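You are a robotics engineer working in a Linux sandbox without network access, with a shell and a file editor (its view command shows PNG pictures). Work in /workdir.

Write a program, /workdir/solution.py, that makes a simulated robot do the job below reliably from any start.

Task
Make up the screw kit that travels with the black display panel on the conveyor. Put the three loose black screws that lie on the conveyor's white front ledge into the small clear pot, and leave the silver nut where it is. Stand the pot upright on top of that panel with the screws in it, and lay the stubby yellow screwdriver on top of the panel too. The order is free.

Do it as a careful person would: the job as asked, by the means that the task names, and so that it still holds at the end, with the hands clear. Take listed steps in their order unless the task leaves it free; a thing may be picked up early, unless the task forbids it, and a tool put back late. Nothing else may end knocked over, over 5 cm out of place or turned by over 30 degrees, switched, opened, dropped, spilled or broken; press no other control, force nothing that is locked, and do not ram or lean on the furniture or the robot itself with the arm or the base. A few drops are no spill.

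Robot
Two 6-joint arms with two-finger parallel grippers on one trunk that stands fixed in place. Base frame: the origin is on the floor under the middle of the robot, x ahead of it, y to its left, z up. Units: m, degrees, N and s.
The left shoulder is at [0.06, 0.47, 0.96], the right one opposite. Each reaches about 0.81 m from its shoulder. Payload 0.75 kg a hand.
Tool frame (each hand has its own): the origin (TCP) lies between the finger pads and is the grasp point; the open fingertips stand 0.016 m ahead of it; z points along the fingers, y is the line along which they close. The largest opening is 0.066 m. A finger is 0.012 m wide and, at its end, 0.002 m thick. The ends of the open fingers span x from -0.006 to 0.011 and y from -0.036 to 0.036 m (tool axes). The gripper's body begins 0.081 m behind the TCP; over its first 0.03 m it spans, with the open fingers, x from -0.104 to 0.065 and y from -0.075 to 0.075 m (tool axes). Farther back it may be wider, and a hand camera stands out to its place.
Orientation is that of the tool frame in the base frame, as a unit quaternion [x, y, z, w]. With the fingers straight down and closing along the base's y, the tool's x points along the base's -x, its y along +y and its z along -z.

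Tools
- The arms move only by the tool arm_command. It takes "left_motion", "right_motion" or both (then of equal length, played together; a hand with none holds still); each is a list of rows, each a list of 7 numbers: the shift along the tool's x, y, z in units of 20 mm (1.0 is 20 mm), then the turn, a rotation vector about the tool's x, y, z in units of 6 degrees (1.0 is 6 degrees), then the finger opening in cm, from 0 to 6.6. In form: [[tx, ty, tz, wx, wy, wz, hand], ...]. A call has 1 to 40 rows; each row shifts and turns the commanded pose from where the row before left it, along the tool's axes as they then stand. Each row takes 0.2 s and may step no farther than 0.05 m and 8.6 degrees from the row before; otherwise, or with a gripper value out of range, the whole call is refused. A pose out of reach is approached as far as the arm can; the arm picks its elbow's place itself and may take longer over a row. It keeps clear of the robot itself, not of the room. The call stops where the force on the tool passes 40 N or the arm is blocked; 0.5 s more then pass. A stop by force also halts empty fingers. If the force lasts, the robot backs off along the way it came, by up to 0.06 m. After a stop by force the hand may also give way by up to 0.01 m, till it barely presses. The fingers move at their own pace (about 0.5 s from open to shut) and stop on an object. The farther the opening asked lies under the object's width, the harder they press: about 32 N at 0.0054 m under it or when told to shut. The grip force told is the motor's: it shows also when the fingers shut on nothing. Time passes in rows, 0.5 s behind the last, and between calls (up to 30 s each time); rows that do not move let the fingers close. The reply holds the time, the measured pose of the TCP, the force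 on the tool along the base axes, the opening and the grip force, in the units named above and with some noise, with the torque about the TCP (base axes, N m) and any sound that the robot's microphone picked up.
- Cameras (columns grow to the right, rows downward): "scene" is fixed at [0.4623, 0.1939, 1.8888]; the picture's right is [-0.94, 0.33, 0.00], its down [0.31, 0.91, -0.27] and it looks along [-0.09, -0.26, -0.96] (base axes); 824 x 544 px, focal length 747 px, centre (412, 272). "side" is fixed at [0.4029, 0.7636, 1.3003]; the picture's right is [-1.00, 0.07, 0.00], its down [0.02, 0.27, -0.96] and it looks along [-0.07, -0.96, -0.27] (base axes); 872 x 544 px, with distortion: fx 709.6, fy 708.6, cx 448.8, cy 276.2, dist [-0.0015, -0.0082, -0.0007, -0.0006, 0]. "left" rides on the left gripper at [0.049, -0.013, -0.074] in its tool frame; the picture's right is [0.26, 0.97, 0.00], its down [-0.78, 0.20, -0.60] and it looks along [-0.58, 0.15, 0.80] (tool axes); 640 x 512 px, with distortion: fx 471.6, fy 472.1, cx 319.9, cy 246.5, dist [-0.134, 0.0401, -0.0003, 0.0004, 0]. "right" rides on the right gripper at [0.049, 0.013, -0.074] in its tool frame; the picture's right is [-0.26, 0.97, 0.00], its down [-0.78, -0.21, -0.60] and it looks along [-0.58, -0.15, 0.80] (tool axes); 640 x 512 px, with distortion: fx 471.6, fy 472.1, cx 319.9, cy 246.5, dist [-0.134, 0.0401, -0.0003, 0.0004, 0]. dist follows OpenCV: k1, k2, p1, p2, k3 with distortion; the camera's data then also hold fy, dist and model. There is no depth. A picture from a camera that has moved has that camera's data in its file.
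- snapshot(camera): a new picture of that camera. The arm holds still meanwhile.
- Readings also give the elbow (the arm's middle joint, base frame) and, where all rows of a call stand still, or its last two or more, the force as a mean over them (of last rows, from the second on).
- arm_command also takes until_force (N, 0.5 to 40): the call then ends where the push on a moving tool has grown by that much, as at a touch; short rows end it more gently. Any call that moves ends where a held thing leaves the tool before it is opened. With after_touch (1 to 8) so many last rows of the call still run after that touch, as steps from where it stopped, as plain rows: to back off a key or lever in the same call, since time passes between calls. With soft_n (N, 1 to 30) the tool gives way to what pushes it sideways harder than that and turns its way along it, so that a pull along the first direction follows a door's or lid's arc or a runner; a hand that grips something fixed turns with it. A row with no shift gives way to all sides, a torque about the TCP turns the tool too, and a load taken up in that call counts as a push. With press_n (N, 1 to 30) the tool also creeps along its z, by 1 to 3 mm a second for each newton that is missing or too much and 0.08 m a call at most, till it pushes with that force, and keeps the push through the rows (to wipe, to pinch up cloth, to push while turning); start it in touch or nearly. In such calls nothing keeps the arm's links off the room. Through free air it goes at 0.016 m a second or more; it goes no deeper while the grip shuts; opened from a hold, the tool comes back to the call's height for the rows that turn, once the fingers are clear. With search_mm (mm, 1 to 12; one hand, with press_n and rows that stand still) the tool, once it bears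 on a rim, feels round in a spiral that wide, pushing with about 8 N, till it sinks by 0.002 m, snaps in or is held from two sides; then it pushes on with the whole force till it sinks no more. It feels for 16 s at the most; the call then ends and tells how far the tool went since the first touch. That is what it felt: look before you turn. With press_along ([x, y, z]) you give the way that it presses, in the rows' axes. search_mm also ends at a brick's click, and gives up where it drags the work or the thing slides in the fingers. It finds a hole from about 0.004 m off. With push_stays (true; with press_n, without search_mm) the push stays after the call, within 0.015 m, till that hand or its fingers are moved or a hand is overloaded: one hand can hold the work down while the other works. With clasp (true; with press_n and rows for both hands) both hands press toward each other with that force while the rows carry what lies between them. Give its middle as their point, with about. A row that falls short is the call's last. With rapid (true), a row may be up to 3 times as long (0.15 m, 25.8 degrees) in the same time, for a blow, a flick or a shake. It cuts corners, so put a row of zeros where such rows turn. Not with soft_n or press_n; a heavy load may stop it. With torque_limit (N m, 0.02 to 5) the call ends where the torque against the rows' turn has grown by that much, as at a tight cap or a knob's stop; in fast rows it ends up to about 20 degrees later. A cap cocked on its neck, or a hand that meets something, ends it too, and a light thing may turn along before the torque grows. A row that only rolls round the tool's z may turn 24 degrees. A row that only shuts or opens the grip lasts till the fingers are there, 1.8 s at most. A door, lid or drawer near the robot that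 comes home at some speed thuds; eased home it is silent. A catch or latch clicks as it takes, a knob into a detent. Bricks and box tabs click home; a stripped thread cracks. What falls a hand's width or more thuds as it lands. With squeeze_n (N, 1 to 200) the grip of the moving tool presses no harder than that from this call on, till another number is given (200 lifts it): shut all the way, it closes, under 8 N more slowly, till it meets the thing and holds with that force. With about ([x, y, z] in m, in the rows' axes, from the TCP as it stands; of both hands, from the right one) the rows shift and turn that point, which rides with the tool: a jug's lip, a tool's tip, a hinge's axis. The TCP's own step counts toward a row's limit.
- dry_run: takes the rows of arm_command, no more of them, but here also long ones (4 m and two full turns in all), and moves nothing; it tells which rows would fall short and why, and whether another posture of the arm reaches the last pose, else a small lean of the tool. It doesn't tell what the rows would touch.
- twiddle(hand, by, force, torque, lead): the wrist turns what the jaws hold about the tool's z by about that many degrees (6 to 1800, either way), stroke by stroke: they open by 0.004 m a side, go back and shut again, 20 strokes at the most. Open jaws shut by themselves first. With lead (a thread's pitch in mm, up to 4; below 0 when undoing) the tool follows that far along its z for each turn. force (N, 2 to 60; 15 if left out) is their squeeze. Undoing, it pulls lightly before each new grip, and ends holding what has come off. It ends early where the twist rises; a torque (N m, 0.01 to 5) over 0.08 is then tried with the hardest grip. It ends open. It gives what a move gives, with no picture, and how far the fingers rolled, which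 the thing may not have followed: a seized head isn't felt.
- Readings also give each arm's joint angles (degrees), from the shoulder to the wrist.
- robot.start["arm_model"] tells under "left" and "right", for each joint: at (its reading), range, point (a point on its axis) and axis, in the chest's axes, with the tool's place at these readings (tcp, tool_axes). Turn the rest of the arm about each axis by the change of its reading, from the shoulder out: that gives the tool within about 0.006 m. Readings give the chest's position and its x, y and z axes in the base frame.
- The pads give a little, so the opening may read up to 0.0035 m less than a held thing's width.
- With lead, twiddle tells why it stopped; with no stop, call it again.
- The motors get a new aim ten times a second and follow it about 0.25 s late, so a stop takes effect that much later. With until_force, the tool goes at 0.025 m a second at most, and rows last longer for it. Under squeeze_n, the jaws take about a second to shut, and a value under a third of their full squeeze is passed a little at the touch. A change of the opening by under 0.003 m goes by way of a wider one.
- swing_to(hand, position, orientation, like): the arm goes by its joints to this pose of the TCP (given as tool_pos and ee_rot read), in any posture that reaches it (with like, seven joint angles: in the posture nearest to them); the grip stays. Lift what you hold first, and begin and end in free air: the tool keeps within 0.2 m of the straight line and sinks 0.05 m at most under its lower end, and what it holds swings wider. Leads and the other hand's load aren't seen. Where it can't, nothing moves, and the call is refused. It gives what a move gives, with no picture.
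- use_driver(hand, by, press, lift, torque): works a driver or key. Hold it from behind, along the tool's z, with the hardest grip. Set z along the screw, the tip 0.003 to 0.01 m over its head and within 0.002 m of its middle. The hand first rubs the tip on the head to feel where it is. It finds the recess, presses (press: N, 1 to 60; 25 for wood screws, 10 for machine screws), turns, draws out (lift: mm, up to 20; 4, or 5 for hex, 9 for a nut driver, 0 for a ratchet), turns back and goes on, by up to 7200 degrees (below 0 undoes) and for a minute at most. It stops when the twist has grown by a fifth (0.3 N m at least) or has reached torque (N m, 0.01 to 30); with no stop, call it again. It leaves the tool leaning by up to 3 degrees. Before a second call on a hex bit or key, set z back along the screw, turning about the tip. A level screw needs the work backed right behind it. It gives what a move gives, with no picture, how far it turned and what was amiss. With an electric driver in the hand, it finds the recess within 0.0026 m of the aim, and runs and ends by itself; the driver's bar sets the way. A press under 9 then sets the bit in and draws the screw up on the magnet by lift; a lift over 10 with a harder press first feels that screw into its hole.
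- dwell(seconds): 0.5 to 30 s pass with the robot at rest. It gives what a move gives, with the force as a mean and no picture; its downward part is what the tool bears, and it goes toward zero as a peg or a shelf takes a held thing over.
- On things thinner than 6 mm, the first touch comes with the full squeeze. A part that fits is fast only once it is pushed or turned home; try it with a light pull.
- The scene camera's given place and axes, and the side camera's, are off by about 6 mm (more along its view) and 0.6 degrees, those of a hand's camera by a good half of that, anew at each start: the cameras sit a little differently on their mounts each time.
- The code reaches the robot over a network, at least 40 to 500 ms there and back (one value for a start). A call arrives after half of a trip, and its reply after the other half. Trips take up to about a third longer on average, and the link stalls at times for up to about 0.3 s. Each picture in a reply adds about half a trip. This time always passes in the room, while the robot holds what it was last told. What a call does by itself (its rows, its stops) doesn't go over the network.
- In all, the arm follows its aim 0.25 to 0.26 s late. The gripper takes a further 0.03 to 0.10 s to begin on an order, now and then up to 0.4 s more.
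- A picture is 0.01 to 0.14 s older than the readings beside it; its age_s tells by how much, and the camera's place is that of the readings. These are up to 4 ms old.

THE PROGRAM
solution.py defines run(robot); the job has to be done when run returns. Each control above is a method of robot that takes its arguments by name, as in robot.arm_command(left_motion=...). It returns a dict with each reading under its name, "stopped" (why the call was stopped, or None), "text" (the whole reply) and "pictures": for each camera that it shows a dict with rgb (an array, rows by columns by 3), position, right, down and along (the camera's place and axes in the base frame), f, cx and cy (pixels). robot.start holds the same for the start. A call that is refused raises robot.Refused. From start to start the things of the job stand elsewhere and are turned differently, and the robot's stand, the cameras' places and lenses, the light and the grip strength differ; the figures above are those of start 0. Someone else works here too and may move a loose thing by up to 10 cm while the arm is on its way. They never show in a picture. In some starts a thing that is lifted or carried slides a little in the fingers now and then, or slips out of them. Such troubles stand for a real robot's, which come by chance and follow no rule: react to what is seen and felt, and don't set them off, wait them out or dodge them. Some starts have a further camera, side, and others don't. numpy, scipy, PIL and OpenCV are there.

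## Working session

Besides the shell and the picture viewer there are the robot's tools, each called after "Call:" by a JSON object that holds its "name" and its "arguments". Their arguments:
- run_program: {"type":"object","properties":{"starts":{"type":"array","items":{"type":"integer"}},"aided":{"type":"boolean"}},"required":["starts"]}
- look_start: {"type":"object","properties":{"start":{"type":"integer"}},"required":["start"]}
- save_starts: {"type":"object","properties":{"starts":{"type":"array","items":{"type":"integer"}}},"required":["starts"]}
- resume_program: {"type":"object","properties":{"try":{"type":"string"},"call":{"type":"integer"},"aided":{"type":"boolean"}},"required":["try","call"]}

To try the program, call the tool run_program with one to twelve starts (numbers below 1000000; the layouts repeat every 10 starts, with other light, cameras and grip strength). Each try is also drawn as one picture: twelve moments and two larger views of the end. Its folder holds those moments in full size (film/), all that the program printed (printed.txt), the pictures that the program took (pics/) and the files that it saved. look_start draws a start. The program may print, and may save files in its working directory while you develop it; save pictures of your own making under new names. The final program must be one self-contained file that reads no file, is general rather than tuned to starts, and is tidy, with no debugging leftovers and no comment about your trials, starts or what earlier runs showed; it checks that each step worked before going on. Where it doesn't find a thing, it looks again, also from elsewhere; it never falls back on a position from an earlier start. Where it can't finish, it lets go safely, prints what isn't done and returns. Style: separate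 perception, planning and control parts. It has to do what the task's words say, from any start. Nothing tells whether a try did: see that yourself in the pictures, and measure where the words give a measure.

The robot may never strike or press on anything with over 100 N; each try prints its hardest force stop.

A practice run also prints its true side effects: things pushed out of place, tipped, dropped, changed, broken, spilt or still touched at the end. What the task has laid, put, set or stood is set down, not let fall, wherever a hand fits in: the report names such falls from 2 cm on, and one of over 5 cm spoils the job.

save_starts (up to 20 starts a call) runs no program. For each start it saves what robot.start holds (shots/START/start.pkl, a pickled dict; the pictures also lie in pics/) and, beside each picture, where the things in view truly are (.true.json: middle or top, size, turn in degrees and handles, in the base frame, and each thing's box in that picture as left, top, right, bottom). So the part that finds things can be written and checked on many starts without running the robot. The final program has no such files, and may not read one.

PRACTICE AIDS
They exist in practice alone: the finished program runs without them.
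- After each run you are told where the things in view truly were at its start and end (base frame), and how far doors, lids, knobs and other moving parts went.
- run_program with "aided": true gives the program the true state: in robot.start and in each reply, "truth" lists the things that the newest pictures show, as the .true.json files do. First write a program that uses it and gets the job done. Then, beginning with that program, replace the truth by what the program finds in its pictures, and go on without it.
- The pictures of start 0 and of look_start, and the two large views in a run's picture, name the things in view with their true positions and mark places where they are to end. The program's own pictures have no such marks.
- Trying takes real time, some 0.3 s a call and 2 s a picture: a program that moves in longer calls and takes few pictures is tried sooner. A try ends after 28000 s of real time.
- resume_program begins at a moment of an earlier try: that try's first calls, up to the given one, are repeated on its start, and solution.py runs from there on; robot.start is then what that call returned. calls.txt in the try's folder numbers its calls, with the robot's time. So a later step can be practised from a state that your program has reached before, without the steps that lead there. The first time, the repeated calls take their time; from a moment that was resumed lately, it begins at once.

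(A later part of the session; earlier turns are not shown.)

```bash
cd /workdir/dev; wc -l src/*.py; cat build.sh; cat src/00_head.py src/10_perception.py
```

```text
   77 src/00_head.py
  358 src/10_perception.py
  329 src/20_planning.py
  205 src/30_control.py
  363 src/40_job.py
 1332 total
cd /workdir/dev; cat src/*.py > sol.py; if [ "$1" = final ]; then cp sol.py ../solution.py; else cat sol.py devtail.py > ../solution.py; fi
"""Make up the screw kit: three screws into the pot, pot and screwdriver onto the panel.

The fixed camera maps the conveyor. Every grasp and every release is then steered by the
hand's own camera, which is calibrated on the fingertips, because the motors' readings
are too coarse for a screw. Lengths are in metres and angles in radians.
"""
from collections import Counter
from dataclasses import dataclass, replace
from itertools import combinations, product

import cv2
import numpy as np
from scipy import ndimage
from scipy.optimize import least_squares
from scipy.spatial.transform import Rotation

DEG = np.pi / 180
UP = np.array([0.0, 0.0, 1.0])

SCREW, POT, DRIVER = "screw", "pot", "screwdriver"

# Nominal sizes of the furniture and of the things; heights are confirmed by touch.
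LEDGE_Z, LEDGE_WIDTH = 0.900, 0.130
PANEL_Z, PANEL_HUMP_Z, PANEL_LENGTH, PANEL_WIDTH = 1.021, 1.050, 0.452, 0.206
SCREEN_LENGTH, SCREEN_WIDTH, FRAME_WIDTH = 0.232, 0.182, 0.012
POT_HEIGHT, POT_RIM_RADIUS, POT_FOOT_RADIUS, CONTENT_DEPTH = 0.030, 0.0189, 0.0161, 0.022
SCREW_COUNT, SCREW_LENGTH, SCREW_AXIS_HEIGHT = 3, 0.020, 0.0035
HANDLE_RADIUS, HANDLE_SETBACK, DRIVER_TIP_REACH = 0.0165, 0.005, 0.070

# The gripper in its tool frame. A finger section is (z, least x, greatest x, inner y, outer y),
# with y counted outward from the edge of the gap.
FULL_GAP = 0.066
FINGERTIP = np.array([0.0025, 0.0, 0.016])
FINGER_SECTIONS = np.array([[0.016, -0.0025, 0.0075, 0.0000, 0.002],
                            [-0.004, -0.0100, 0.0145, 0.0015, 0.008],
                            [-0.024, -0.0175, 0.0215, 0.0030, 0.017],
                            [-0.045, -0.0260, 0.0300, 0.0045, 0.021],
                            [-0.060, -0.0260, 0.0300, 0.0055, 0.022]])


def turn(vector):
    """The rotation matrix of a rotation vector (or of many)."""
    return Rotation.from_rotvec(vector).as_matrix()


def rotation_vector(matrix):
    return Rotation.from_matrix(matrix).as_rotvec()


def heading(angle):
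    """The level unit vector at that angle from the base's x."""
    return np.stack([np.cos(angle), np.sin(angle), np.zeros_like(angle)], axis=-1)


def bearing(vector):
    return np.arctan2(vector[..., 1], vector[..., 0])


def wrapped(angle, period=2 * np.pi):
    return (angle + period / 2) % period - period / 2


def apart(a, b):
    """The distance of two points as seen from above."""
    return np.linalg.norm((a - b)[..., :2], axis=-1)


def at_height(point, z):
    return np.array([point[0], point[1], z])


def finger_corners(gap, side):
    """Corner points of one finger (side is 1 or -1) in the tool frame."""
    return np.array([[x, side * (gap / 2 + y), z] for z, x0, x1, y0, y1 in FINGER_SECTIONS
                     for x in (x0, x1) for y in (y0, y1)])


# ======================================================================== perception

def is_panel(floor):
    return floor > (LEDGE_Z + PANEL_Z) / 2


@dataclass(eq=False)
class Thing:
    """A loose thing: a point on it, the height of what bears it, and the way its tip points."""
    kind: str
    point: np.ndarray
    floor: float
    angle: float = 0.0

    @property
    def spine(self):
        """Points along the thing's length; only the screwdriver needs more than one."""
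        reaches = np.linspace(-0.02, DRIVER_TIP_REACH, 7) if self.kind == DRIVER else [0.0]
        return np.array([self.point + reach * heading(self.angle) for reach in reaches])

    def set_on(self, spot):
        """The same thing, borne at that point of a surface."""
        return replace(self, point=spot + (self.point[2] - self.floor) * UP, floor=spot[2])

    def surroundings(self, reach):
        return Patch(at_height(self.point, self.floor), reach, reach)


@dataclass
class Patch:
    """A level rectangle of a surface; `half_x` runs along the heading `angle`."""
    centre: np.ndarray
    half_x: float
    half_y: float
    angle: float = 0.0

    def grid(self, step, height=0.0, margin=0.0):
        return level_grid(self.centre + height * UP, self.half_x + margin, self.half_y + margin,
                          step, self.angle)

    def inset(self, points):
        """How far points lie within the rectangle's edge."""
        local = abs((points - self.centre) @ turn(self.angle * UP))
        return np.minimum(self.half_x - local[..., 0], self.half_y - local[..., 1])


class View:
    """A picture together with its camera; `blind` marks pixels that the fingers cover."""

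    def __init__(self, picture, origin=None, axes=None):
        self.rgb = np.asarray(picture["rgb"], np.float32)
        self.origin = np.asarray(picture["position"], float) if origin is None else origin
        self.axes = camera_axes(picture) if axes is None else axes
        self.focal = np.array([picture["f"], picture.get("fy", picture["f"])])
        self.centre = np.array([picture["cx"], picture["cy"]])
        self.distortion = np.asarray(picture.get("dist", np.zeros(5)), float)
        self.grey = self.rgb.mean(2)
        self.dark = 0.4 * np.percentile(self.grey, 92)
        self.blind = np.zeros(self.grey.shape, np.uint8)

    def project(self, points):
        local = (points - self.origin) @ self.axes
        depth = np.maximum(local[..., 2], 1e-3)
        x, y = local[..., 0] / depth, local[..., 1] / depth
        k1, k2, p1, p2, k3 = self.distortion
        r2 = np.minimum(x * x + y * y, 1.5)
        radial = 1 + r2 * (k1 + r2 * (k2 + r2 * k3))
        bent = np.stack([x * radial + 2 * p1 * x * y + p2 * (r2 + 2 * x * x),
                         y * radial + 2 * p2 * x * y + p1 * (r2 + 2 * y * y)], axis=-1)
        return np.clip(bent * self.focal + self.centre, -3000, 3000).astype(np.float32)

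    def hide(self, corners):
        """Mark the dark body that lies within these corners as blocking the sight."""
        body = np.zeros_like(self.blind)
        cv2.fillConvexPoly(body, cv2.convexHull(self.project(corners).astype(np.int32)), 1)
        labels, count = ndimage.label(body & (self.grey < 1.35 * self.dark))
        if count:
            body = labels == 1 + np.argmax(np.bincount(labels.ravel())[1:])
            self.blind |= cv2.dilate(body.astype(np.uint8), np.ones((5, 5), np.uint8))

    def sample(self, points, image=None):
        """The picture's values at a 2-d array of points, and which of them are in sight."""
        pixels = self.project(points)
        values = cv2.remap(self.rgb if image is None else image, pixels, None, cv2.INTER_LINEAR,
                           borderMode=cv2.BORDER_REPLICATE)
        hidden = cv2.remap(self.blind, pixels, None, cv2.INTER_NEAREST, borderValue=1)
        return values, hidden == 0

    def pixel_size(self, point):
        return np.linalg.norm(point - self.origin) / self.focal[0]


def camera_axes(picture):
    axes = np.column_stack([picture["right"], picture["down"], picture["along"]])
    return Rotation.from_matrix(axes).as_matrix()


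def level_grid(centre, half_x, half_y, step, angle=0.0):
    """Points of a level plane; rows run along the heading `angle`, columns across it."""
    a = np.arange(-round(half_x / step), round(half_x / step) + 1) * step
    b = np.arange(-round(half_y / step), round(half_y / step) + 1) * step
    return (centre + a[:, None, None] * heading(angle)
            + b[None, :, None] * heading(angle + np.pi / 2))


def blobs(mask, least_pixels):
    """The connected parts of a mask, each as (window, mask within the window)."""
    labels, _ = ndimage.label(mask, np.ones((3, 3)))
    for number, box in enumerate(ndimage.find_objects(labels), 1):
        if np.count_nonzero(labels[box] == number) >= least_pixels:
            pad = max(part.stop - part.start for part in box) // 2 + 3
            window = tuple(slice(max(part.start - pad, 0), part.stop + pad) for part in box)
            yield window, labels[window] == number


def long_axis(points):
    return np.linalg.svd(points - points.mean(0), full_matrices=False)[2][0]


def find_fingertips(view, gap):
    """The inner front corners of both fingertips, in a view given in the tool frame."""
    corners = []
    for side in (1, -1):
        expected = np.array([FINGER_SECTIONS[0, 2], side * gap / 2, FINGERTIP[2]])
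        grid = level_grid(expected, 0.014, 0.014, 0.0001)
        grey = view.sample(grid)[0].mean(2)
        black, white = np.percentile(grey, [2, 85])
        parts = [grid[window][part] for window, part in blobs(grey < (black + white) / 2, 1000)]
        if not parts or black > 0.5 * white:
            return None
        outward = np.array([-1.0, side, 0.0])
        finger = max(parts, key=lambda points: (points @ outward).max())
        corners.append(finger[np.argmin(finger @ outward)])
    span = corners[0] - corners[1]
    if abs(span[1] / gap - 1) > 0.13 or abs(span[0] / gap) > 0.035:
        return None
    return np.array(corners)


def find_screws(view, patch):
    """Black screws on a lighter ground; the point is the middle of the screw's length."""
    pixel = view.pixel_size(patch.centre)
    step = np.clip(pixel / 2, 0.00025, 0.0006)
    grid = patch.grid(step, SCREW_AXIS_HEIGHT, SCREW_LENGTH)
    colour, in_sight = view.sample(grid)
    grey = colour.mean(2)
    span = np.ones((int(0.022 / step),) * 2, np.uint8)
    ground = cv2.morphologyEx(cv2.blur(grey, (7, 7)), cv2.MORPH_CLOSE, span)
    shade = grey / np.maximum(ground, 1)
    bright = 0.5 * np.percentile(ground, 90)
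    black = (shade < (0.5 if pixel > 0.0008 else 0.33)) & in_sight
    screws = []
    for window, part in blobs(ndimage.binary_fill_holes(black), 45e-6 / step ** 2):
        distance = ndimage.distance_transform_edt(~part) * step
        ring = (distance > 0.002) & (distance < 0.004) & in_sight[window]
        if not in_sight[window][distance < 1.5 * step].all() or not ring.any():
            continue
        points = grid[window][part]
        axis = long_axis(points)
        along, across = (points - points.mean(0)) @ axis, points @ np.cross(UP, axis)
        blackness = 1 - np.percentile(shade[window][part], 40)
        if (0.014 < np.ptp(along) < 0.028 and 0.005 < np.ptp(across) < 0.014
                and len(points) * step ** 2 < 220e-6 and blackness > 0.62
                and np.percentile(grey[window][ring], 35) > bright):
            middle = (along.max() + along.min()) / 2
            head_first = across[along < middle].std() > across[along > middle].std()
            screws.append(Thing(SCREW, points.mean(0) + middle * axis, patch.centre[2],
                                bearing(axis if head_first else -axis)))
    return [screw for screw in screws if patch.inset(screw.point) > 0]


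def pot_outline(view, rims, normals):
    """Where the outline of a pot with each rim centre lies, along each outward normal."""
    drop = view.origin[2] - rims[:, 2:]
    shrink = drop / (drop + POT_HEIGHT)
    feet = rims + (1 - shrink) * (view.origin - rims) * [1, 1, 0]
    rim = rims[:, None] + POT_RIM_RADIUS * normals
    foot = feet[:, None] + POT_FOOT_RADIUS * shrink[:, None] * normals
    return np.where(((rim - foot) * normals).sum(2, keepdims=True) > 0, rim, foot)


def pot_scores(view, grey, rims, reach, filled):
    """For each rim centre, the share of the outline in sight that shows a sharp step in brightness.

    `reach` is the width over which the step is taken. A `filled` pot must also be black inside.
    """
    normals = heading(np.linspace(0, 2 * np.pi, 48, endpoint=False))
    outline = pot_outline(view, rims, normals)
    (inner, inner_seen), (outer, outer_seen), (beyond, _) = (
        view.sample(outline + offset * reach * normals, grey) for offset in (-1, 1, 3))
    step = abs(np.log(outer / inner)) - abs(np.log(beyond / outer))
    step = np.clip(step / 0.05, -0.3, 1) * (inner > view.dark)
    seen = inner_seen & outer_seen
    if filled:
        wall = np.median(inner, axis=1, keepdims=True)
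        content = view.sample(rims[:, None] + 0.006 * normals - CONTENT_DEPTH * UP, grey)[0]
        step *= (content < 0.5 * wall).mean(1, keepdims=True) > 0.15
        step *= abs(inner - wall) < 0.25 * wall
    else:
        step = np.where(inner < outer, step, np.minimum(step, 0.8)) * (outer > view.dark)
        seen = seen * np.where(outer > view.dark, 1.0, 0.4)
    return (step * seen).sum(1) / np.maximum(seen.sum(1), 0.45 * len(normals))


def find_pot(view, patch):
    """The upright pot, by its faint outline; the point is the centre of its rim.

    The screen mirrors lights that may pass for a pot, so there its screws must show as well.
    """
    grey = cv2.GaussianBlur(view.grey, (0, 0), 0.8) + 5
    pixel, filled = view.pixel_size(patch.centre + POT_HEIGHT * UP), is_panel(patch.centre[2])
    rims = patch.grid(0.002, POT_HEIGHT).reshape(-1, 3)
    coarse = np.concatenate([pot_scores(view, grey, part, max(0.002, 1.5 * pixel), filled)
                             for part in np.array_split(rims, 8)])
    near = []
    for _ in range(3):
        distance = apart(rims, rims[np.argmax(coarse)])
        seed = rims[(distance < 0.005) & (coarse > coarse.max() - 0.1)].mean(0)
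        coarse[distance < 0.005] = -1
        sight = (seed - view.origin) / (seed - view.origin)[2]
        near += [level_grid(seed + rise * sight, 0.0036, 0.0036, 0.0003).reshape(-1, 3)
                 for rise in np.linspace(-0.010, 0.010, 11)]
    near = np.vstack(near)
    fine = pot_scores(view, grey, near, max(0.0005, 1.5 * pixel), filled)
    if fine.max() < (0.68 if patch.half_y > 0.02 else 0.56):
        return []
    best = (fine > fine.max() - 0.03) & (apart(near, near[np.argmax(fine)]) < 0.006)
    return [Thing(POT, near[best].mean(0), patch.centre[2])]


def find_driver(view, patch):
    """The screwdriver, by the two yellow ends of its handle; the point is in its thickest part."""
    step = 0.0006
    grid = patch.grid(step, HANDLE_RADIUS, 0.04)
    colour, in_sight = view.sample(grid)
    red, green, blue = np.moveaxis(cv2.blur(colour, (3, 3)), -1, 0)
    yellow = (blue < 0.72 * green) & (green > 0.68 * red) & (green < 1.1 * red) & (red > 70)
    spots = [grid[window][part] for window, part in blobs(yellow & in_sight, 12e-6 / step ** 2)]
    for ends in combinations(sorted(spots, key=len, reverse=True)[:8], 2):
        first, second = (end.mean(0) for end in ends)
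        middle, angle = (first + second) / 2, bearing(second - first)
        if 0.028 < apart(first, second) < 0.056 and is_handle(view, ends, middle, angle):
            angle = max(angle, angle + np.pi, key=lambda way: shaft_contrast(view, middle, way))
            return [Thing(DRIVER, middle - HANDLE_SETBACK * heading(angle), patch.centre[2],
                          wrapped(angle))]
    return []


def is_handle(view, ends, middle, angle):
    """Whether two yellow spots are as wide as the handle's ends, with a dark grip between."""
    widths = [np.ptp(end @ heading(angle + np.pi / 2)) for end in ends]
    grip, in_sight = view.sample(level_grid(middle, 0.005, 0.008, 0.001, angle))
    yellow = view.sample(np.vstack(ends)[None, ::5])[0]
    return (in_sight.all() and np.median(grip.max(2)) < 0.6 * np.median(yellow.max(2))
            and min(widths) > 0.012 and 0.022 < max(widths) < 0.044)


def shaft_contrast(view, handle, angle):
    """How plainly a thin line leads away from the handle in that direction."""
    strip = level_grid(handle + 0.05 * heading(angle), 0.012, 0.016, 0.001, angle)
    grey = view.sample(strip)[0].mean(2)
    left, line, right = grey[:, :-12], grey[:, 6:-6], grey[:, 12:]
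    return (abs(2 * line - left - right) - abs(left - right)).max(1).mean()


FINDERS = {SCREW: find_screws, POT: find_pot, DRIVER: find_driver}


def find_things(view, patch):
    """All loose things on a patch, without screws in the pot and parts of the screwdriver."""
    things = []
    for kind in (DRIVER, POT, SCREW):
        taken = [point for thing in things for point in thing.spine]
        things += [thing for thing in FINDERS[kind](view, patch)
                   if all(apart(thing.point, point) > POT_FOOT_RADIUS for point in taken)]
    return things


def black_area_in(view, pot):
    """How much of the pot's floor the screws cover, in a view from straight above."""
    step = 0.00025
    grid = level_grid(pot.point - CONTENT_DEPTH * UP, POT_RIM_RADIUS, POT_RIM_RADIUS, step)
    grey, radius = view.sample(grid)[0].mean(2), apart(grid, pot.point)
    wall = np.median(grey[(radius > POT_FOOT_RADIUS) & (radius < POT_RIM_RADIUS)])
    return np.count_nonzero((grey < 0.5 * wall) & (radius < POT_FOOT_RADIUS)) * step ** 2


@dataclass
class Conveyor:
    """The ledge, the panel and its screen. Their x leads from the ledge to the panel."""
    ledge: Patch
    panel: Patch
    screen: Patch

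    @property
    def inward(self):
        return heading(self.ledge.angle)

    def ledge_at(self, y):
        """The point of the ledge's middle line that has this y."""
        lengthwise = np.cross(UP, self.inward)
        return self.ledge.centre + lengthwise * (y - self.ledge.centre[1]) / lengthwise[1]


def find_ledge(view):
    """The middle and the heading of the first white band ahead of the robot."""
    step, best = 0.002, None
    width = round(LEDGE_WIDTH / step)
    for angle in np.arange(-15, 15.1, 0.5) * DEG:
        grid = level_grid(np.array([0.38, 0.0, LEDGE_Z]), 0.24, 0.4, step, angle)[:, ::4]
        colour, in_sight = view.sample(grid)
        profile = (colour.min(2) * in_sight).sum(1) / np.maximum(in_sight.sum(1), 10)
        strips = np.lib.stride_tricks.sliding_window_view(profile, width + 7)
        band, gap_behind = strips[:, 3:width - 4].min(1), strips[:, width - 2:].min(1)
        rise = band - (strips[:, 0] + gap_behind) / 2
        front = np.argmax(rise)
        if best is None or rise[front] > best[0]:
            middle = grid[front].mean(0) + (1.5 * step + LEDGE_WIDTH / 2) * heading(angle)
            best = rise[front], middle, angle
    return best[1:] if best[0] > 30 else None


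def find_conveyor(view):
    """The ledge, and behind it the black panel with the lighter screen in its frame."""
    ledge = find_ledge(view)
    if ledge is None:
        return None
    middle, angle = ledge
    step = 0.002
    grid = level_grid(at_height(middle + 0.2 * heading(angle), PANEL_Z), 0.17, 0.6, step, angle)
    colour, in_sight = view.sample(grid)
    light = colour.max(2)
    dark = light < 0.36 * np.percentile(light[in_sight], 90)
    darkness = (np.where(dark, 1, -1) * in_sight).astype(np.float32)
    x, y, _ = np.moveaxis(level_grid(np.zeros(3), PANEL_WIDTH / 2 + 0.01,
                                     PANEL_LENGTH / 2 + 0.01, step), -1, 0)
    body = (abs(x) < PANEL_WIDTH / 2) & (abs(y) < PANEL_LENGTH / 2)
    best = None
    for side in (1, -1):
        offset = side * ((PANEL_LENGTH - SCREEN_LENGTH) / 2 - FRAME_WIDTH)
        screen = (abs(x) < SCREEN_WIDTH / 2) & (abs(y - offset) < SCREEN_LENGTH / 2)
        frame = body & ~screen & (side * (y - offset) > -SCREEN_LENGTH / 2)
        pattern = np.select([frame, body & ~screen], [4, 1], -1).astype(np.float32)
        weight = cv2.matchTemplate(abs(darkness), abs(pattern), cv2.TM_CCORR)
        match = (cv2.matchTemplate(darkness, pattern, cv2.TM_CCORR)
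                 / np.maximum(weight, 0.6 * abs(pattern).sum()))
        row, column = np.unravel_index(np.argmax(match), match.shape)
        score = match[row, column]
        if best is None or score > best[0]:
            panel = grid[row + pattern.shape[0] // 2, column + pattern.shape[1] // 2]
            best = score, panel, panel + offset * heading(angle + np.pi / 2)
    if best[0] < 0.5:
        return None
    return Conveyor(Patch(middle, LEDGE_WIDTH / 2, 0.5, angle),
                    Patch(best[1], PANEL_WIDTH / 2, PANEL_LENGTH / 2, angle),
                    Patch(best[2], SCREEN_WIDTH / 2, SCREEN_LENGTH / 2, angle))
```

```bash
cd /workdir/dev; cat src/20_planning.py src/30_control.py
```

```text
# ========================================================================== planning

WRIST_BEHIND_TCP, ARM_LENGTH = 0.200, 0.606
EASY_REACH, FULL_REACH = 0.560, 0.590
LEAST_TWIST = 15 * DEG
OPEN_GAP = {SCREW: 0.020, POT: 0.054, DRIVER: 0.054}
SHANK_SHIFT = 0.0035
DROP_DEPTH = 0.010
SIGHT = np.array([-0.46, 0.0, 0.89])
SWIVELS = np.arange(0, 360, 15) * DEG


@dataclass(frozen=True)
class Attitude:
    """How a hand is turned. Each angle may also be an array, for many candidates at once.

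    With all three at zero the fingers point down and the hand's camera is on the side away
    from the robot. Pitch tips the fingers toward the camera's side, roll along their line
    of closing, and yaw turns the whole about the vertical, which keeps a load level.
    """
    yaw: float
    pitch: float = 0.0
    roll: float = 0.0

    @property
    def angles(self):
        return np.stack([self.yaw, self.pitch, self.roll], axis=-1)

    @property
    def axes(self):
        return Rotation.from_euler("ZYX", self.angles * [1, -1, 1] + [0, 0, np.pi]).as_matrix()

    def swivelled(self, swivels):
        return Attitude(self.yaw + swivels, self.pitch + 0 * swivels, self.roll + 0 * swivels)

    @staticmethod
    def of(axes):
        yaw, pitch, roll = Rotation.from_matrix(axes).as_euler("ZYX")
        return Attitude(yaw, -pitch, wrapped(roll - np.pi))

    @staticmethod
    def grid(yaws, pitches, rolls):
        """All combinations of these angles, given in degrees."""
        return Attitude(*(part.ravel() * DEG for part in np.meshgrid(yaws, pitches, rolls)))


@dataclass
class Choice:
    """The best pose for a step, and what it costs; an infinite cost means that none will do."""
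    cost: float = np.inf
    tcp: np.ndarray = None
    attitude: Attitude = None
    twist: float = None


def box_distance(centre, half_sizes, angle):
    axes = turn(angle * UP)

    def distance(points):
        excess = abs((points - centre) @ axes) - half_sizes
        return np.linalg.norm(np.maximum(excess, 0), axis=-1) + np.minimum(excess.max(-1), 0)
    return distance


def rod_distance(start, end, radius):
    line = end - start

    def distance(points):
        share = np.clip((points - start) @ line / (line @ line), 0, 1)
        return np.linalg.norm(points - start - share[..., None] * line, axis=-1) - radius
    return distance


def pot_distance(rim):
    def distance(points):
        side, above = apart(points, rim) - POT_RIM_RADIUS, points[..., 2] - rim[2]
        return np.where((side > 0) & (above > 0), np.hypot(side, above), np.maximum(side, above))
    return distance


def shapes_of(thing):
    """Distance functions of a thing; a screw is too low to be in a hand's way."""
    if thing.kind == DRIVER:
        axis = heading(thing.angle)
        return [rod_distance(thing.point - 0.008 * axis, thing.point + 0.018 * axis, 0.018),
                rod_distance(thing.point, thing.point + DRIVER_TIP_REACH * axis, 0.004)]
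    return [pot_distance(thing.point)] if thing.kind == POT else []


@dataclass
class Layout:
    """What is known to be where."""
    conveyor: Conveyor
    things: list

    def every(self, kind):
        return [thing for thing in self.things if thing.kind == kind]

    def the(self, kind):
        return next(iter(self.every(kind)), None)

    def shift(self, offset):
        self.things = [replace(thing, point=thing.point + offset) for thing in self.things]

    def take_over(self, seen):
        """Put newly seen things in the place of what was known of them."""
        self.things = seen + [old for old in self.things if not any(
            new.kind == old.kind and (new.kind != SCREW or apart(new.point, old.point) < 0.015)
            for new in seen)]

    def obstacles(self, besides=None):
        """Distance functions of all that a hand must keep off, the furniture with a margin."""
        ledge, panel, screen = self.conveyor.ledge, self.conveyor.panel, self.conveyor.screen
        pallet = ledge.centre + (ledge.half_x + 0.15) * self.conveyor.inward
        hump = at_height(panel.centre - 1.45 * (screen.centre - panel.centre), PANEL_HUMP_Z)
        boxes = [(pallet, [0.15, 2.0, 0.025]), (hump - 0.1 * UP, [panel.half_x, 0.09, 0.1]),
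                 (panel.centre - 0.1 * UP, [panel.half_x + 0.012, panel.half_y + 0.03, 0.102])]
        return ([box_distance(centre, half_sizes, ledge.angle) for centre, half_sizes in boxes]
                + [shape for thing in self.things if thing.kind != besides
                   for shape in shapes_of(thing)])


def hand_points(gap):
    """Points on the fingers, their rail, the camera and its bracket, in the tool frame."""
    def block(xs, ys, zs):
        return np.stack(np.meshgrid(xs, ys, zs), axis=-1).reshape(-1, 3)
    fingers = [finger_corners(gap, side) for side in (1, -1)]
    between = [(corners[4:] + corners[:-4]) / 2 for corners in fingers]
    return np.vstack(fingers + between + [
        block([-0.028, 0.022], np.linspace(-0.075, 0.075, 5), [-0.075, -0.105]),
        block([0.040, 0.068], [-0.028, 0.028], [-0.070, -0.100]),
        block([-0.070, -0.108], [-0.024, 0.024], [-0.100, -0.145])])


def wrist_posture(shoulder, tcp, axes):
    """The line from the shoulder to the wrist, and the last joint's turn from its dead spot."""
    arm = tcp - WRIST_BEHIND_TCP * axes[..., 2] - shoulder
    reach = np.linalg.norm(arm, axis=-1, keepdims=True)
    slope = np.arcsin(arm[..., 2:] / reach) - np.arccos(np.minimum(reach / ARM_LENGTH, 1))
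    forearm = np.cos(slope) * heading(bearing(arm)) + np.sin(slope) * UP
    return arm, bearing(np.einsum("...i,...ij->...j", forearm, axes)) % (2 * np.pi)


def sight_slant(attitude):
    """The angle from the vertical under which the camera sees the fingertips."""
    return np.arccos(np.clip(-(attitude.axes @ SIGHT)[..., 2], -1, 1))


def lean_costs(attitudes, easy_pitch, easy_roll):
    return (attitudes.pitch / (easy_pitch * DEG)) ** 2 + (attitudes.roll / (easy_roll * DEG)) ** 2


def total_cost(choices):
    return sum(choice.cost for choice in choices)


def tip_to_tcp(tip, attitude):
    return tip - attitude.axes @ FINGERTIP


def tcp_through(point, attitude, depth):
    """The TCP that has the fingers' middle line through a point and their tips `depth` under it."""
    along = attitude.axes[..., 2]
    return tip_to_tcp(point - np.asarray(depth)[..., None] * along / along[..., 2:], attitude)


def grip_tcp(thing, attitude):
    """The TCP for gripping a thing. For a screw the fingertips stand on either side of its shank."""
    if thing.kind == POT:
        return tcp_through(thing.point - 0.008 * UP, attitude, 0.013)
    low_corner = (0.005 * abs(np.sin(attitude.pitch))
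                  + OPEN_GAP[thing.kind] / 2 * abs(np.sin(attitude.roll)))
    if thing.kind == DRIVER:
        return tcp_through(thing.point, attitude, HANDLE_RADIUS - np.maximum(low_corner, 0.006))
    return tcp_through(thing.point + SHANK_SHIFT * heading(thing.angle), attitude,
                       SCREW_AXIS_HEIGHT - low_corner)


def drop_offset(attitude, gap, screw_middle):
    """Where the fingertips go, from the rim's centre, so that fingers and screw clear the wall.

    `screw_middle` is how far the screw's middle lies from the fingertips along the tool's x.
    """
    axes = attitude.axes
    outline = [axes @ [screw_middle + end * SCREW_LENGTH / 2, side * 0.004, -SCREW_AXIS_HEIGHT]
               for end in (1, -1) for side in (1, -1)]
    for side in (1, -1):
        corners = (finger_corners(gap, side) - FINGERTIP) @ axes.T
        for low, high in zip(corners[:4], corners[4:8]):
            outline.append(low + (high - low) * (DROP_DEPTH - low[2]) / (high[2] - low[2]))
    shifts = level_grid(-DROP_DEPTH * UP, 0.012, 0.012, 0.0005).reshape(-1, 3)
    widest = apart(shifts[:, None], -np.array(outline)).max(1)
    return shifts[np.argmin(widest)]


def viewpoint(point, attitude, height):
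    """The TCP from which the camera sees a point between the fingertips, these at that height."""
    sight = attitude.axes @ SIGHT
    return tip_to_tcp(point + sight * (height - point[2]) / sight[..., 2:], attitude)


def carried(thing, start, end):
    """Where a thing gets to when the hand that holds it goes level from one pose to another."""
    swivel = end.attitude.yaw - start.attitude.yaw
    return replace(thing, point=end.tcp + turn(swivel * UP) @ (thing.point - start.tcp),
                   floor=thing.floor + end.tcp[2] - start.tcp[2], angle=thing.angle + swivel)


def place_for(conveyor, kind):
    """The patch where a thing belongs; the screwdriver keeps to one end, to leave room for the pot."""
    screen = conveyor.screen
    if kind != DRIVER:
        return screen
    shift = 0.45 * (screen.centre - conveyor.panel.centre)
    return replace(screen, centre=screen.centre + shift, half_y=screen.half_y - np.linalg.norm(shift))


@dataclass
class Planner:
    """Chooses poses for one arm. With a `twist`, the wrist must get there from it by a short turn."""
    shoulder: np.ndarray
    layout: Layout
    twist: float = None

    def after(self, choice):
        return replace(self, twist=choice.twist)

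    def best(self, tcp, attitudes, costs, gap, headroom, besides=None):
        """The pose that is least awkward for reach, for the wrist's range, for room and for sight.

        `headroom` is the height by which the hand must be able to rise from there, and `besides`
        the kind of thing that it may touch.
        """
        axes = attitudes.axes
        tcp = np.broadcast_to(tcp, (len(axes), 3))
        arm, twist = wrist_posture(self.shoulder, tcp, axes)
        reach, from_stop = np.linalg.norm(arm + headroom * UP, axis=1), abs(wrapped(twist))
        turning = 0 * twist if self.twist is None else abs(twist - self.twist)
        local = hand_points(gap)
        points = tcp[:, None] + local @ axes.transpose(0, 2, 1)
        above_ledge = np.where(local[:, 2] < -0.02, points[..., 2] - LEDGE_Z, 1.0)
        room = np.min([distance(points) for distance in self.layout.obstacles(besides)]
                      + [above_ledge], axis=0)
        room = (room - 0.07 * np.linalg.norm(local - FINGERTIP, axis=1)).min(1)
        slant = sight_slant(attitudes)
        costs = (costs + 40 * np.maximum(reach - EASY_REACH, 0) + 300 * np.maximum(0.005 - room, 0)
                 + 3 * np.maximum(slant - 25 * DEG, 0)
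                 + 2 * np.maximum(2 * LEAST_TWIST - from_stop, 0) + 0.3 * turning)
        costs[(reach > FULL_REACH) | (room < -0.003) | (slant > 55 * DEG)
              | (from_stop < LEAST_TWIST) | (turning > 130 * DEG)] = np.inf
        index = np.argmin(costs)
        return Choice(costs[index], tcp[index], Attitude(*attitudes.angles[index]), twist[index])

    def look(self, point, height):
        """The pose for looking down on a point as straight as can be."""
        attitudes = Attitude.grid(np.arange(-90, 91, 15), np.arange(15, 61, 4), [0])
        return self.best(viewpoint(point, attitudes, height), attitudes,
                         3 * sight_slant(attitudes) + 0.3 * abs(attitudes.yaw), FULL_GAP, 0.0)

    def grips(self, thing):
        """The best grips on a thing, one for each pitch and each way round, the cheapest first."""
        if thing.kind == POT:
            outward = bearing(thing.point - self.shoulder) / DEG
            yaws, rolls = outward + np.arange(0, 360, 10).reshape(2, -1), [0]
        else:
            skews = np.arange(-30, 31, 10) if thing.kind == SCREW else np.arange(-20, 21, 5)
            yaws, rolls = thing.angle / DEG + np.add.outer([0, 180], skews), np.arange(-24, 25, 4)
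        choices = []
        for way, pitch in product(yaws, np.arange(-30, 43, 6)):
            attitudes = Attitude.grid(way, [pitch], rolls)
            costs = lean_costs(attitudes, 20 if thing.kind == SCREW else 35, 9)
            if thing.kind != POT:
                costs += (wrapped(attitudes.yaw - thing.angle, np.pi) / (10 * DEG)) ** 2
            choices.append(self.best(grip_tcp(thing, attitudes), attitudes, costs,
                                     OPEN_GAP[thing.kind], 0.07, thing.kind))
        return sorted(choices, key=lambda choice: choice.cost)

    def screw_drop(self):
        """The pose for dipping the fingertips into the pot."""
        attitudes = Attitude.grid(np.arange(0, 360, 15), np.arange(-12, 37, 4), np.arange(-16, 17, 4))
        return self.best(tcp_through(self.layout.the(POT).point, attitudes, DROP_DEPTH), attitudes,
                         lean_costs(attitudes, 20, 14), 0.01, 0.04, POT)

    def setting_down(self, thing, grip, patch):
        """The pose for setting a thing, held as in `grip`, on the best spot of a patch."""
        attitudes = grip.attitude.swivelled(SWIVELS)
        others = [point for other in self.layout.things if other is not thing
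                  for point in other.spine]
        choices = []
        for spot in patch.grid(0.02, margin=-0.035).reshape(-1, 3):
            there = replace(thing.set_on(spot), angle=thing.angle + SWIVELS)
            inset = patch.inset(there.spine).min(0)
            free = np.min([apart(there.spine, point).min(0) for point in others] + [inset + 1], 0)
            costs = 40 * (max(0.07 - patch.inset(spot), 0) + np.maximum(0.03 - inset, 0)
                          + np.maximum(0.085 - free, 0))
            costs[(inset < 0.005) | (free < 0.045)] = np.inf
            choices.append(self.best(grip_tcp(there, attitudes), attitudes, costs,
                                     OPEN_GAP[thing.kind], 0.04, thing.kind))
        return min(choices, key=lambda choice: choice.cost)

    def move(self, thing, patch):
        """A grip and the release that goes with it: on a patch, or without one in the pot."""
        best = Choice(), Choice()
        for grip in self.grips(thing):
            if grip.cost < total_cost(best):
                then = self.after(grip)
                release = then.setting_down(thing, grip, patch) if patch else then.screw_drop()
                best = min(best, (grip, release), key=total_cost)
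        return best

    def way(self, thing, grip, end):
        """Poses that lead toward the TCP `end`: low along the ledge, and up before the panel."""
        low = grip.tcp[2] + 0.048
        way = [(at_height(grip.tcp, low), grip.attitude)]
        if end[2] > PANEL_Z:
            conveyor = self.layout.conveyor
            ahead = ((replace(thing, angle=thing.angle + SWIVELS).spine - thing.point)
                     @ conveyor.inward).max(0)
            feet = [self.after(grip).best(
                at_height(conveyor.ledge_at(y), low)
                + np.minimum(0.04 - ahead, inset)[:, None] * conveyor.inward,
                grip.attitude.swivelled(SWIVELS), 30 * abs(inset) + 10 * abs(y - end[1]),
                OPEN_GAP[thing.kind], end[2] - low, thing.kind)
                for inset, y in product((0.0, -0.02), (end[1], grip.tcp[1]))]
            foot = min(feet, key=lambda choice: choice.cost)
            way += [(foot.tcp, foot.attitude), (at_height(foot.tcp, end[2]), foot.attitude)]
        return way


# =========================================================================== control

class Setback(Exception):
    """A step did not work; the job looks anew and goes on from what it sees."""


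class Linkage:
    """The kinematics of one arm, from the model that the robot gives."""
    MOVING = [0, 1, 3, 4, 5, 6]

    def __init__(self, start, side):
        model = start["arm_model"][side]
        chest, chest_axes = np.array(start["chest position"]), np.array(start["chest axes"])
        self.points = chest + np.array(model["point"])[self.MOVING] @ chest_axes
        axes = np.array(model["axis"])[self.MOVING] @ chest_axes
        self.axes = axes / np.linalg.norm(axes, axis=1, keepdims=True)
        self.home = np.array(model["at"])[self.MOVING] * DEG
        self.limits = np.array(model["range"])[self.MOVING].T * DEG
        self.tcp = chest + np.array(model["tcp"]) @ chest_axes
        self.tool = Rotation.from_matrix((np.array(model["tool_axes"]) @ chest_axes).T).as_matrix()
        self.shoulder = self.points[1]

    def forward(self, joints):
        """The TCP, the tool's axes and the Jacobian at these joint angles."""
        rotation, shift, axes, points = np.eye(3), np.zeros(3), [], []
        for axis, point, step in zip(self.axes, self.points,
                                     turn(self.axes * (joints - self.home)[:, None])):
            axes.append(rotation @ axis)
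            points.append(rotation @ point + shift)
            rotation = rotation @ step
            shift = points[-1] - rotation @ point
        tcp = rotation @ self.tcp + shift
        return tcp, rotation @ self.tool, np.hstack([np.cross(axes, tcp - points), axes]).T

    def inverse(self, tcp, axes, joints):
        """The joint angles for a pose, near the given ones."""
        for _ in range(25):
            now, now_axes, jacobian = self.forward(joints)
            error = np.concatenate([tcp - now, rotation_vector(axes @ now_axes.T)])
            if abs(error).max() < 1e-5:
                return joints
            step = np.linalg.solve(jacobian.T @ jacobian + 1e-6 * np.eye(6), jacobian.T @ error)
            joints = joints + step * min(1, 0.3 / abs(step).max())
        raise Setback("a pose is out of reach")


class Arm:
    """One arm, with its gripper and its camera.

    A joint only starts to move once its command leads it by some slack. The slack of each
    joint in each direction is learnt from the readings and added to every command.
    """

    def __init__(self, robot, side):
        self.robot, self.side = robot, side
        self.linkage = Linkage(robot.start, side)
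        self.slack = np.array([[-0.2, -1.2, -0.8, -0.1, -0.45, -0.25],
                               [0.2, 0.5, 0.45, 0.1, 0.35, 0.25]]) * DEG
        self.opening = FULL_GAP
        self.read(robot.start)
        self.command = self.joints
        self.told_mount = self.mount = self.mount_in(robot.start["pictures"][side])

    def read(self, reply):
        def value(name):
            return np.array(reply[f"{self.side}_{name}"], float)
        self.tcp = value("tool_pos")
        self.axes = Rotation.from_quat(value("ee_rot")).as_matrix()
        self.gap, self.force = float(value("finger_gap")), value("wrist_force")
        self.joints = self.linkage.inverse(self.tcp, self.axes,
                                           value("joint angles")[Linkage.MOVING] * DEG)

    @property
    def tip(self):
        return self.tcp + self.axes @ FINGERTIP

    @property
    def twist(self):
        return wrist_posture(self.linkage.shoulder, self.tcp, self.axes)[1]

    # ---- the camera

    def picture(self):
        return self.robot.snapshot(camera=self.side)["pictures"][self.side]

    def mount_in(self, picture):
        """The camera's place and axes in the tool frame, as the robot tells them."""
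        return (picture["position"] - self.tcp) @ self.axes, self.axes.T @ camera_axes(picture)

    def measure_mount(self):
        """Where the camera truly sits, from the open fingertips against a white ground."""
        picture = self.picture()
        self.read(self.robot.dwell(seconds=0.5))
        origin, axes = self.told_mount = self.mount_in(picture)
        corners = find_fingertips(View(picture, origin, axes), self.gap)
        if corners is None:
            return None
        span = corners[0] - corners[1]
        twist = turn((np.pi / 2 - bearing(span)) * UP)
        middle = np.array([FINGER_SECTIONS[0, 2], 0.0, FINGERTIP[2]])
        scale = self.gap / np.linalg.norm(span)
        return middle + scale * twist @ (origin - corners.mean(0)), twist @ axes

    def look(self):
        """A view from the hand; its told place also brings the tool's pose up to date."""
        picture = self.picture()
        self.axes = camera_axes(picture) @ self.told_mount[1].T
        self.tcp = picture["position"] - self.axes @ self.told_mount[0]
        self.joints = self.linkage.inverse(self.tcp, self.axes, self.joints)
        view = View(picture, self.tcp + self.axes @ self.mount[0], self.axes @ self.mount[1])
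        for side in (1, -1):
            view.hide(self.tcp + finger_corners(self.gap, side) @ self.axes.T)
        return view

    # ---- moving

    def rows_to(self, command):
        """Rows that take the commanded pose to that of these joint angles."""
        (tcp, axes, _), (end, end_axes, _) = map(self.linkage.forward, (self.command, command))
        rotation = rotation_vector(axes.T @ end_axes)
        count = 1 + int(max(np.linalg.norm(end - tcp) / 0.048, np.linalg.norm(rotation) / (8 * DEG)))
        self.command = command
        return [np.concatenate([(end - tcp) @ axes @ turn(rotation * k / count) / count / 0.02,
                                rotation / count / (6 * DEG), [round(self.opening * 100, 3)]]).tolist()
                for k in range(count)]

    def send(self, rows, **options):
        for first in range(0, len(rows), 40):
            reply = self.robot.arm_command(**{f"{self.side}_motion": rows[first:first + 40]},
                                           **options)
            self.read(reply)
            if reply["stopped"]:
                self.command = self.joints
                raise Setback(f"the {self.side} arm was {reply['stopped']}")

    def unwound(self, tcp, attitude):
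        """An attitude's angles, with the yaw counted within the wrist's range."""
        arm, twist = wrist_posture(self.linkage.shoulder, tcp, attitude.axes)
        about = bearing(arm) + twist
        return replace(attitude, yaw=about + wrapped(attitude.yaw - about)).angles

    def move(self, tcp, attitude=None, speed=0.15, rest=1):
        """Go along a straight line, and learn the slack from where the joints come to rest."""
        first = self.unwound(self.tcp, Attitude.of(self.axes))
        last = first if attitude is None else self.unwound(tcp, attitude)
        count = 1 + int(max(np.linalg.norm(tcp - self.tcp) / (0.2 * speed),
                            np.linalg.norm(last - first) / (7 * DEG)))
        path = [self.joints]
        for share in np.arange(1, count + 1) / count:
            path.append(self.linkage.inverse(self.tcp + share * (tcp - self.tcp),
                                             Attitude(*(first + share * (last - first))).axes,
                                             path[-1]))
        low, high = self.linkage.limits
        if ((path[-1] < low + DEG) | (path[-1] > high - DEG)).any():
            raise Setback("a pose is beyond a joint's range")
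        lead, ways, rows = self.command - self.joints, np.zeros(6), []
        for before, after in zip(path, path[1:]):
            ways = np.where(abs(after - before) * count > 0.04 * DEG, np.sign(after - before), ways)
            lead = np.select([ways < 0, ways > 0], self.slack, lead)
            if not rows:
                rows += self.rows_to(before + lead)
            rows += self.rows_to(after + lead)
        self.send(rows + self.rows_to(self.command) * rest)
        lead = self.command - self.joints
        self.slack = np.where([ways < 0, ways > 0], lead, self.slack)

    def settle(self, tcp, attitude, tolerance=0.0012, speed=0.08):
        """Go to a pose, and correct until the readings agree with it."""
        for attempt in range(4):
            askew = np.linalg.norm(rotation_vector(self.axes.T @ attitude.axes)) > 1.5 * DEG
            off = apart(self.tcp, tcp) > tolerance or abs(self.tcp[2] - tcp[2]) > 2 * tolerance
            if not (askew or off):
                return
            self.move(tcp, attitude if askew else None, speed)
        if np.linalg.norm(self.tcp - tcp) > 0.012:
            raise Setback(f"the {self.side} hand does not get to where it is sent")

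    def touch_down(self, tcp, beyond=0.012):
        """Sink in small steps toward a pose and past it, until the hand stops following."""
        slack, stalled = self.slack, 0
        self.move(tcp + 0.004 * UP, speed=0.03)
        self.slack = slack
        while stalled < 2:
            if self.tcp[2] < tcp[2] - beyond:
                raise Setback("no surface is felt where one should be")
            height = self.tcp[2]
            jacobian = self.linkage.forward(self.joints)[2]
            step = np.linalg.solve(jacobian, [0, 0, -0.002, 0, 0, 0])
            self.send(self.rows_to(self.command + step))
            stalled = stalled + 1 if height - self.tcp[2] < 0.0007 else 0

    def set_fingers(self, opening, squeeze=200):
        self.opening = float(np.clip(opening, 0, FULL_GAP))
        self.send(self.rows_to(self.command) * 2, squeeze_n=squeeze)

    def anchor(self):
        """In free air, tie the commanded pose to a known one again."""
        joints = self.joints
        self.read(self.robot.swing_to(
            hand=self.side, position=self.tcp.tolist(),
            orientation=Rotation.from_matrix(self.axes).as_quat().tolist(),
            like=(np.insert(joints, 2, 0) / DEG).tolist()))
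        self.command = joints
```

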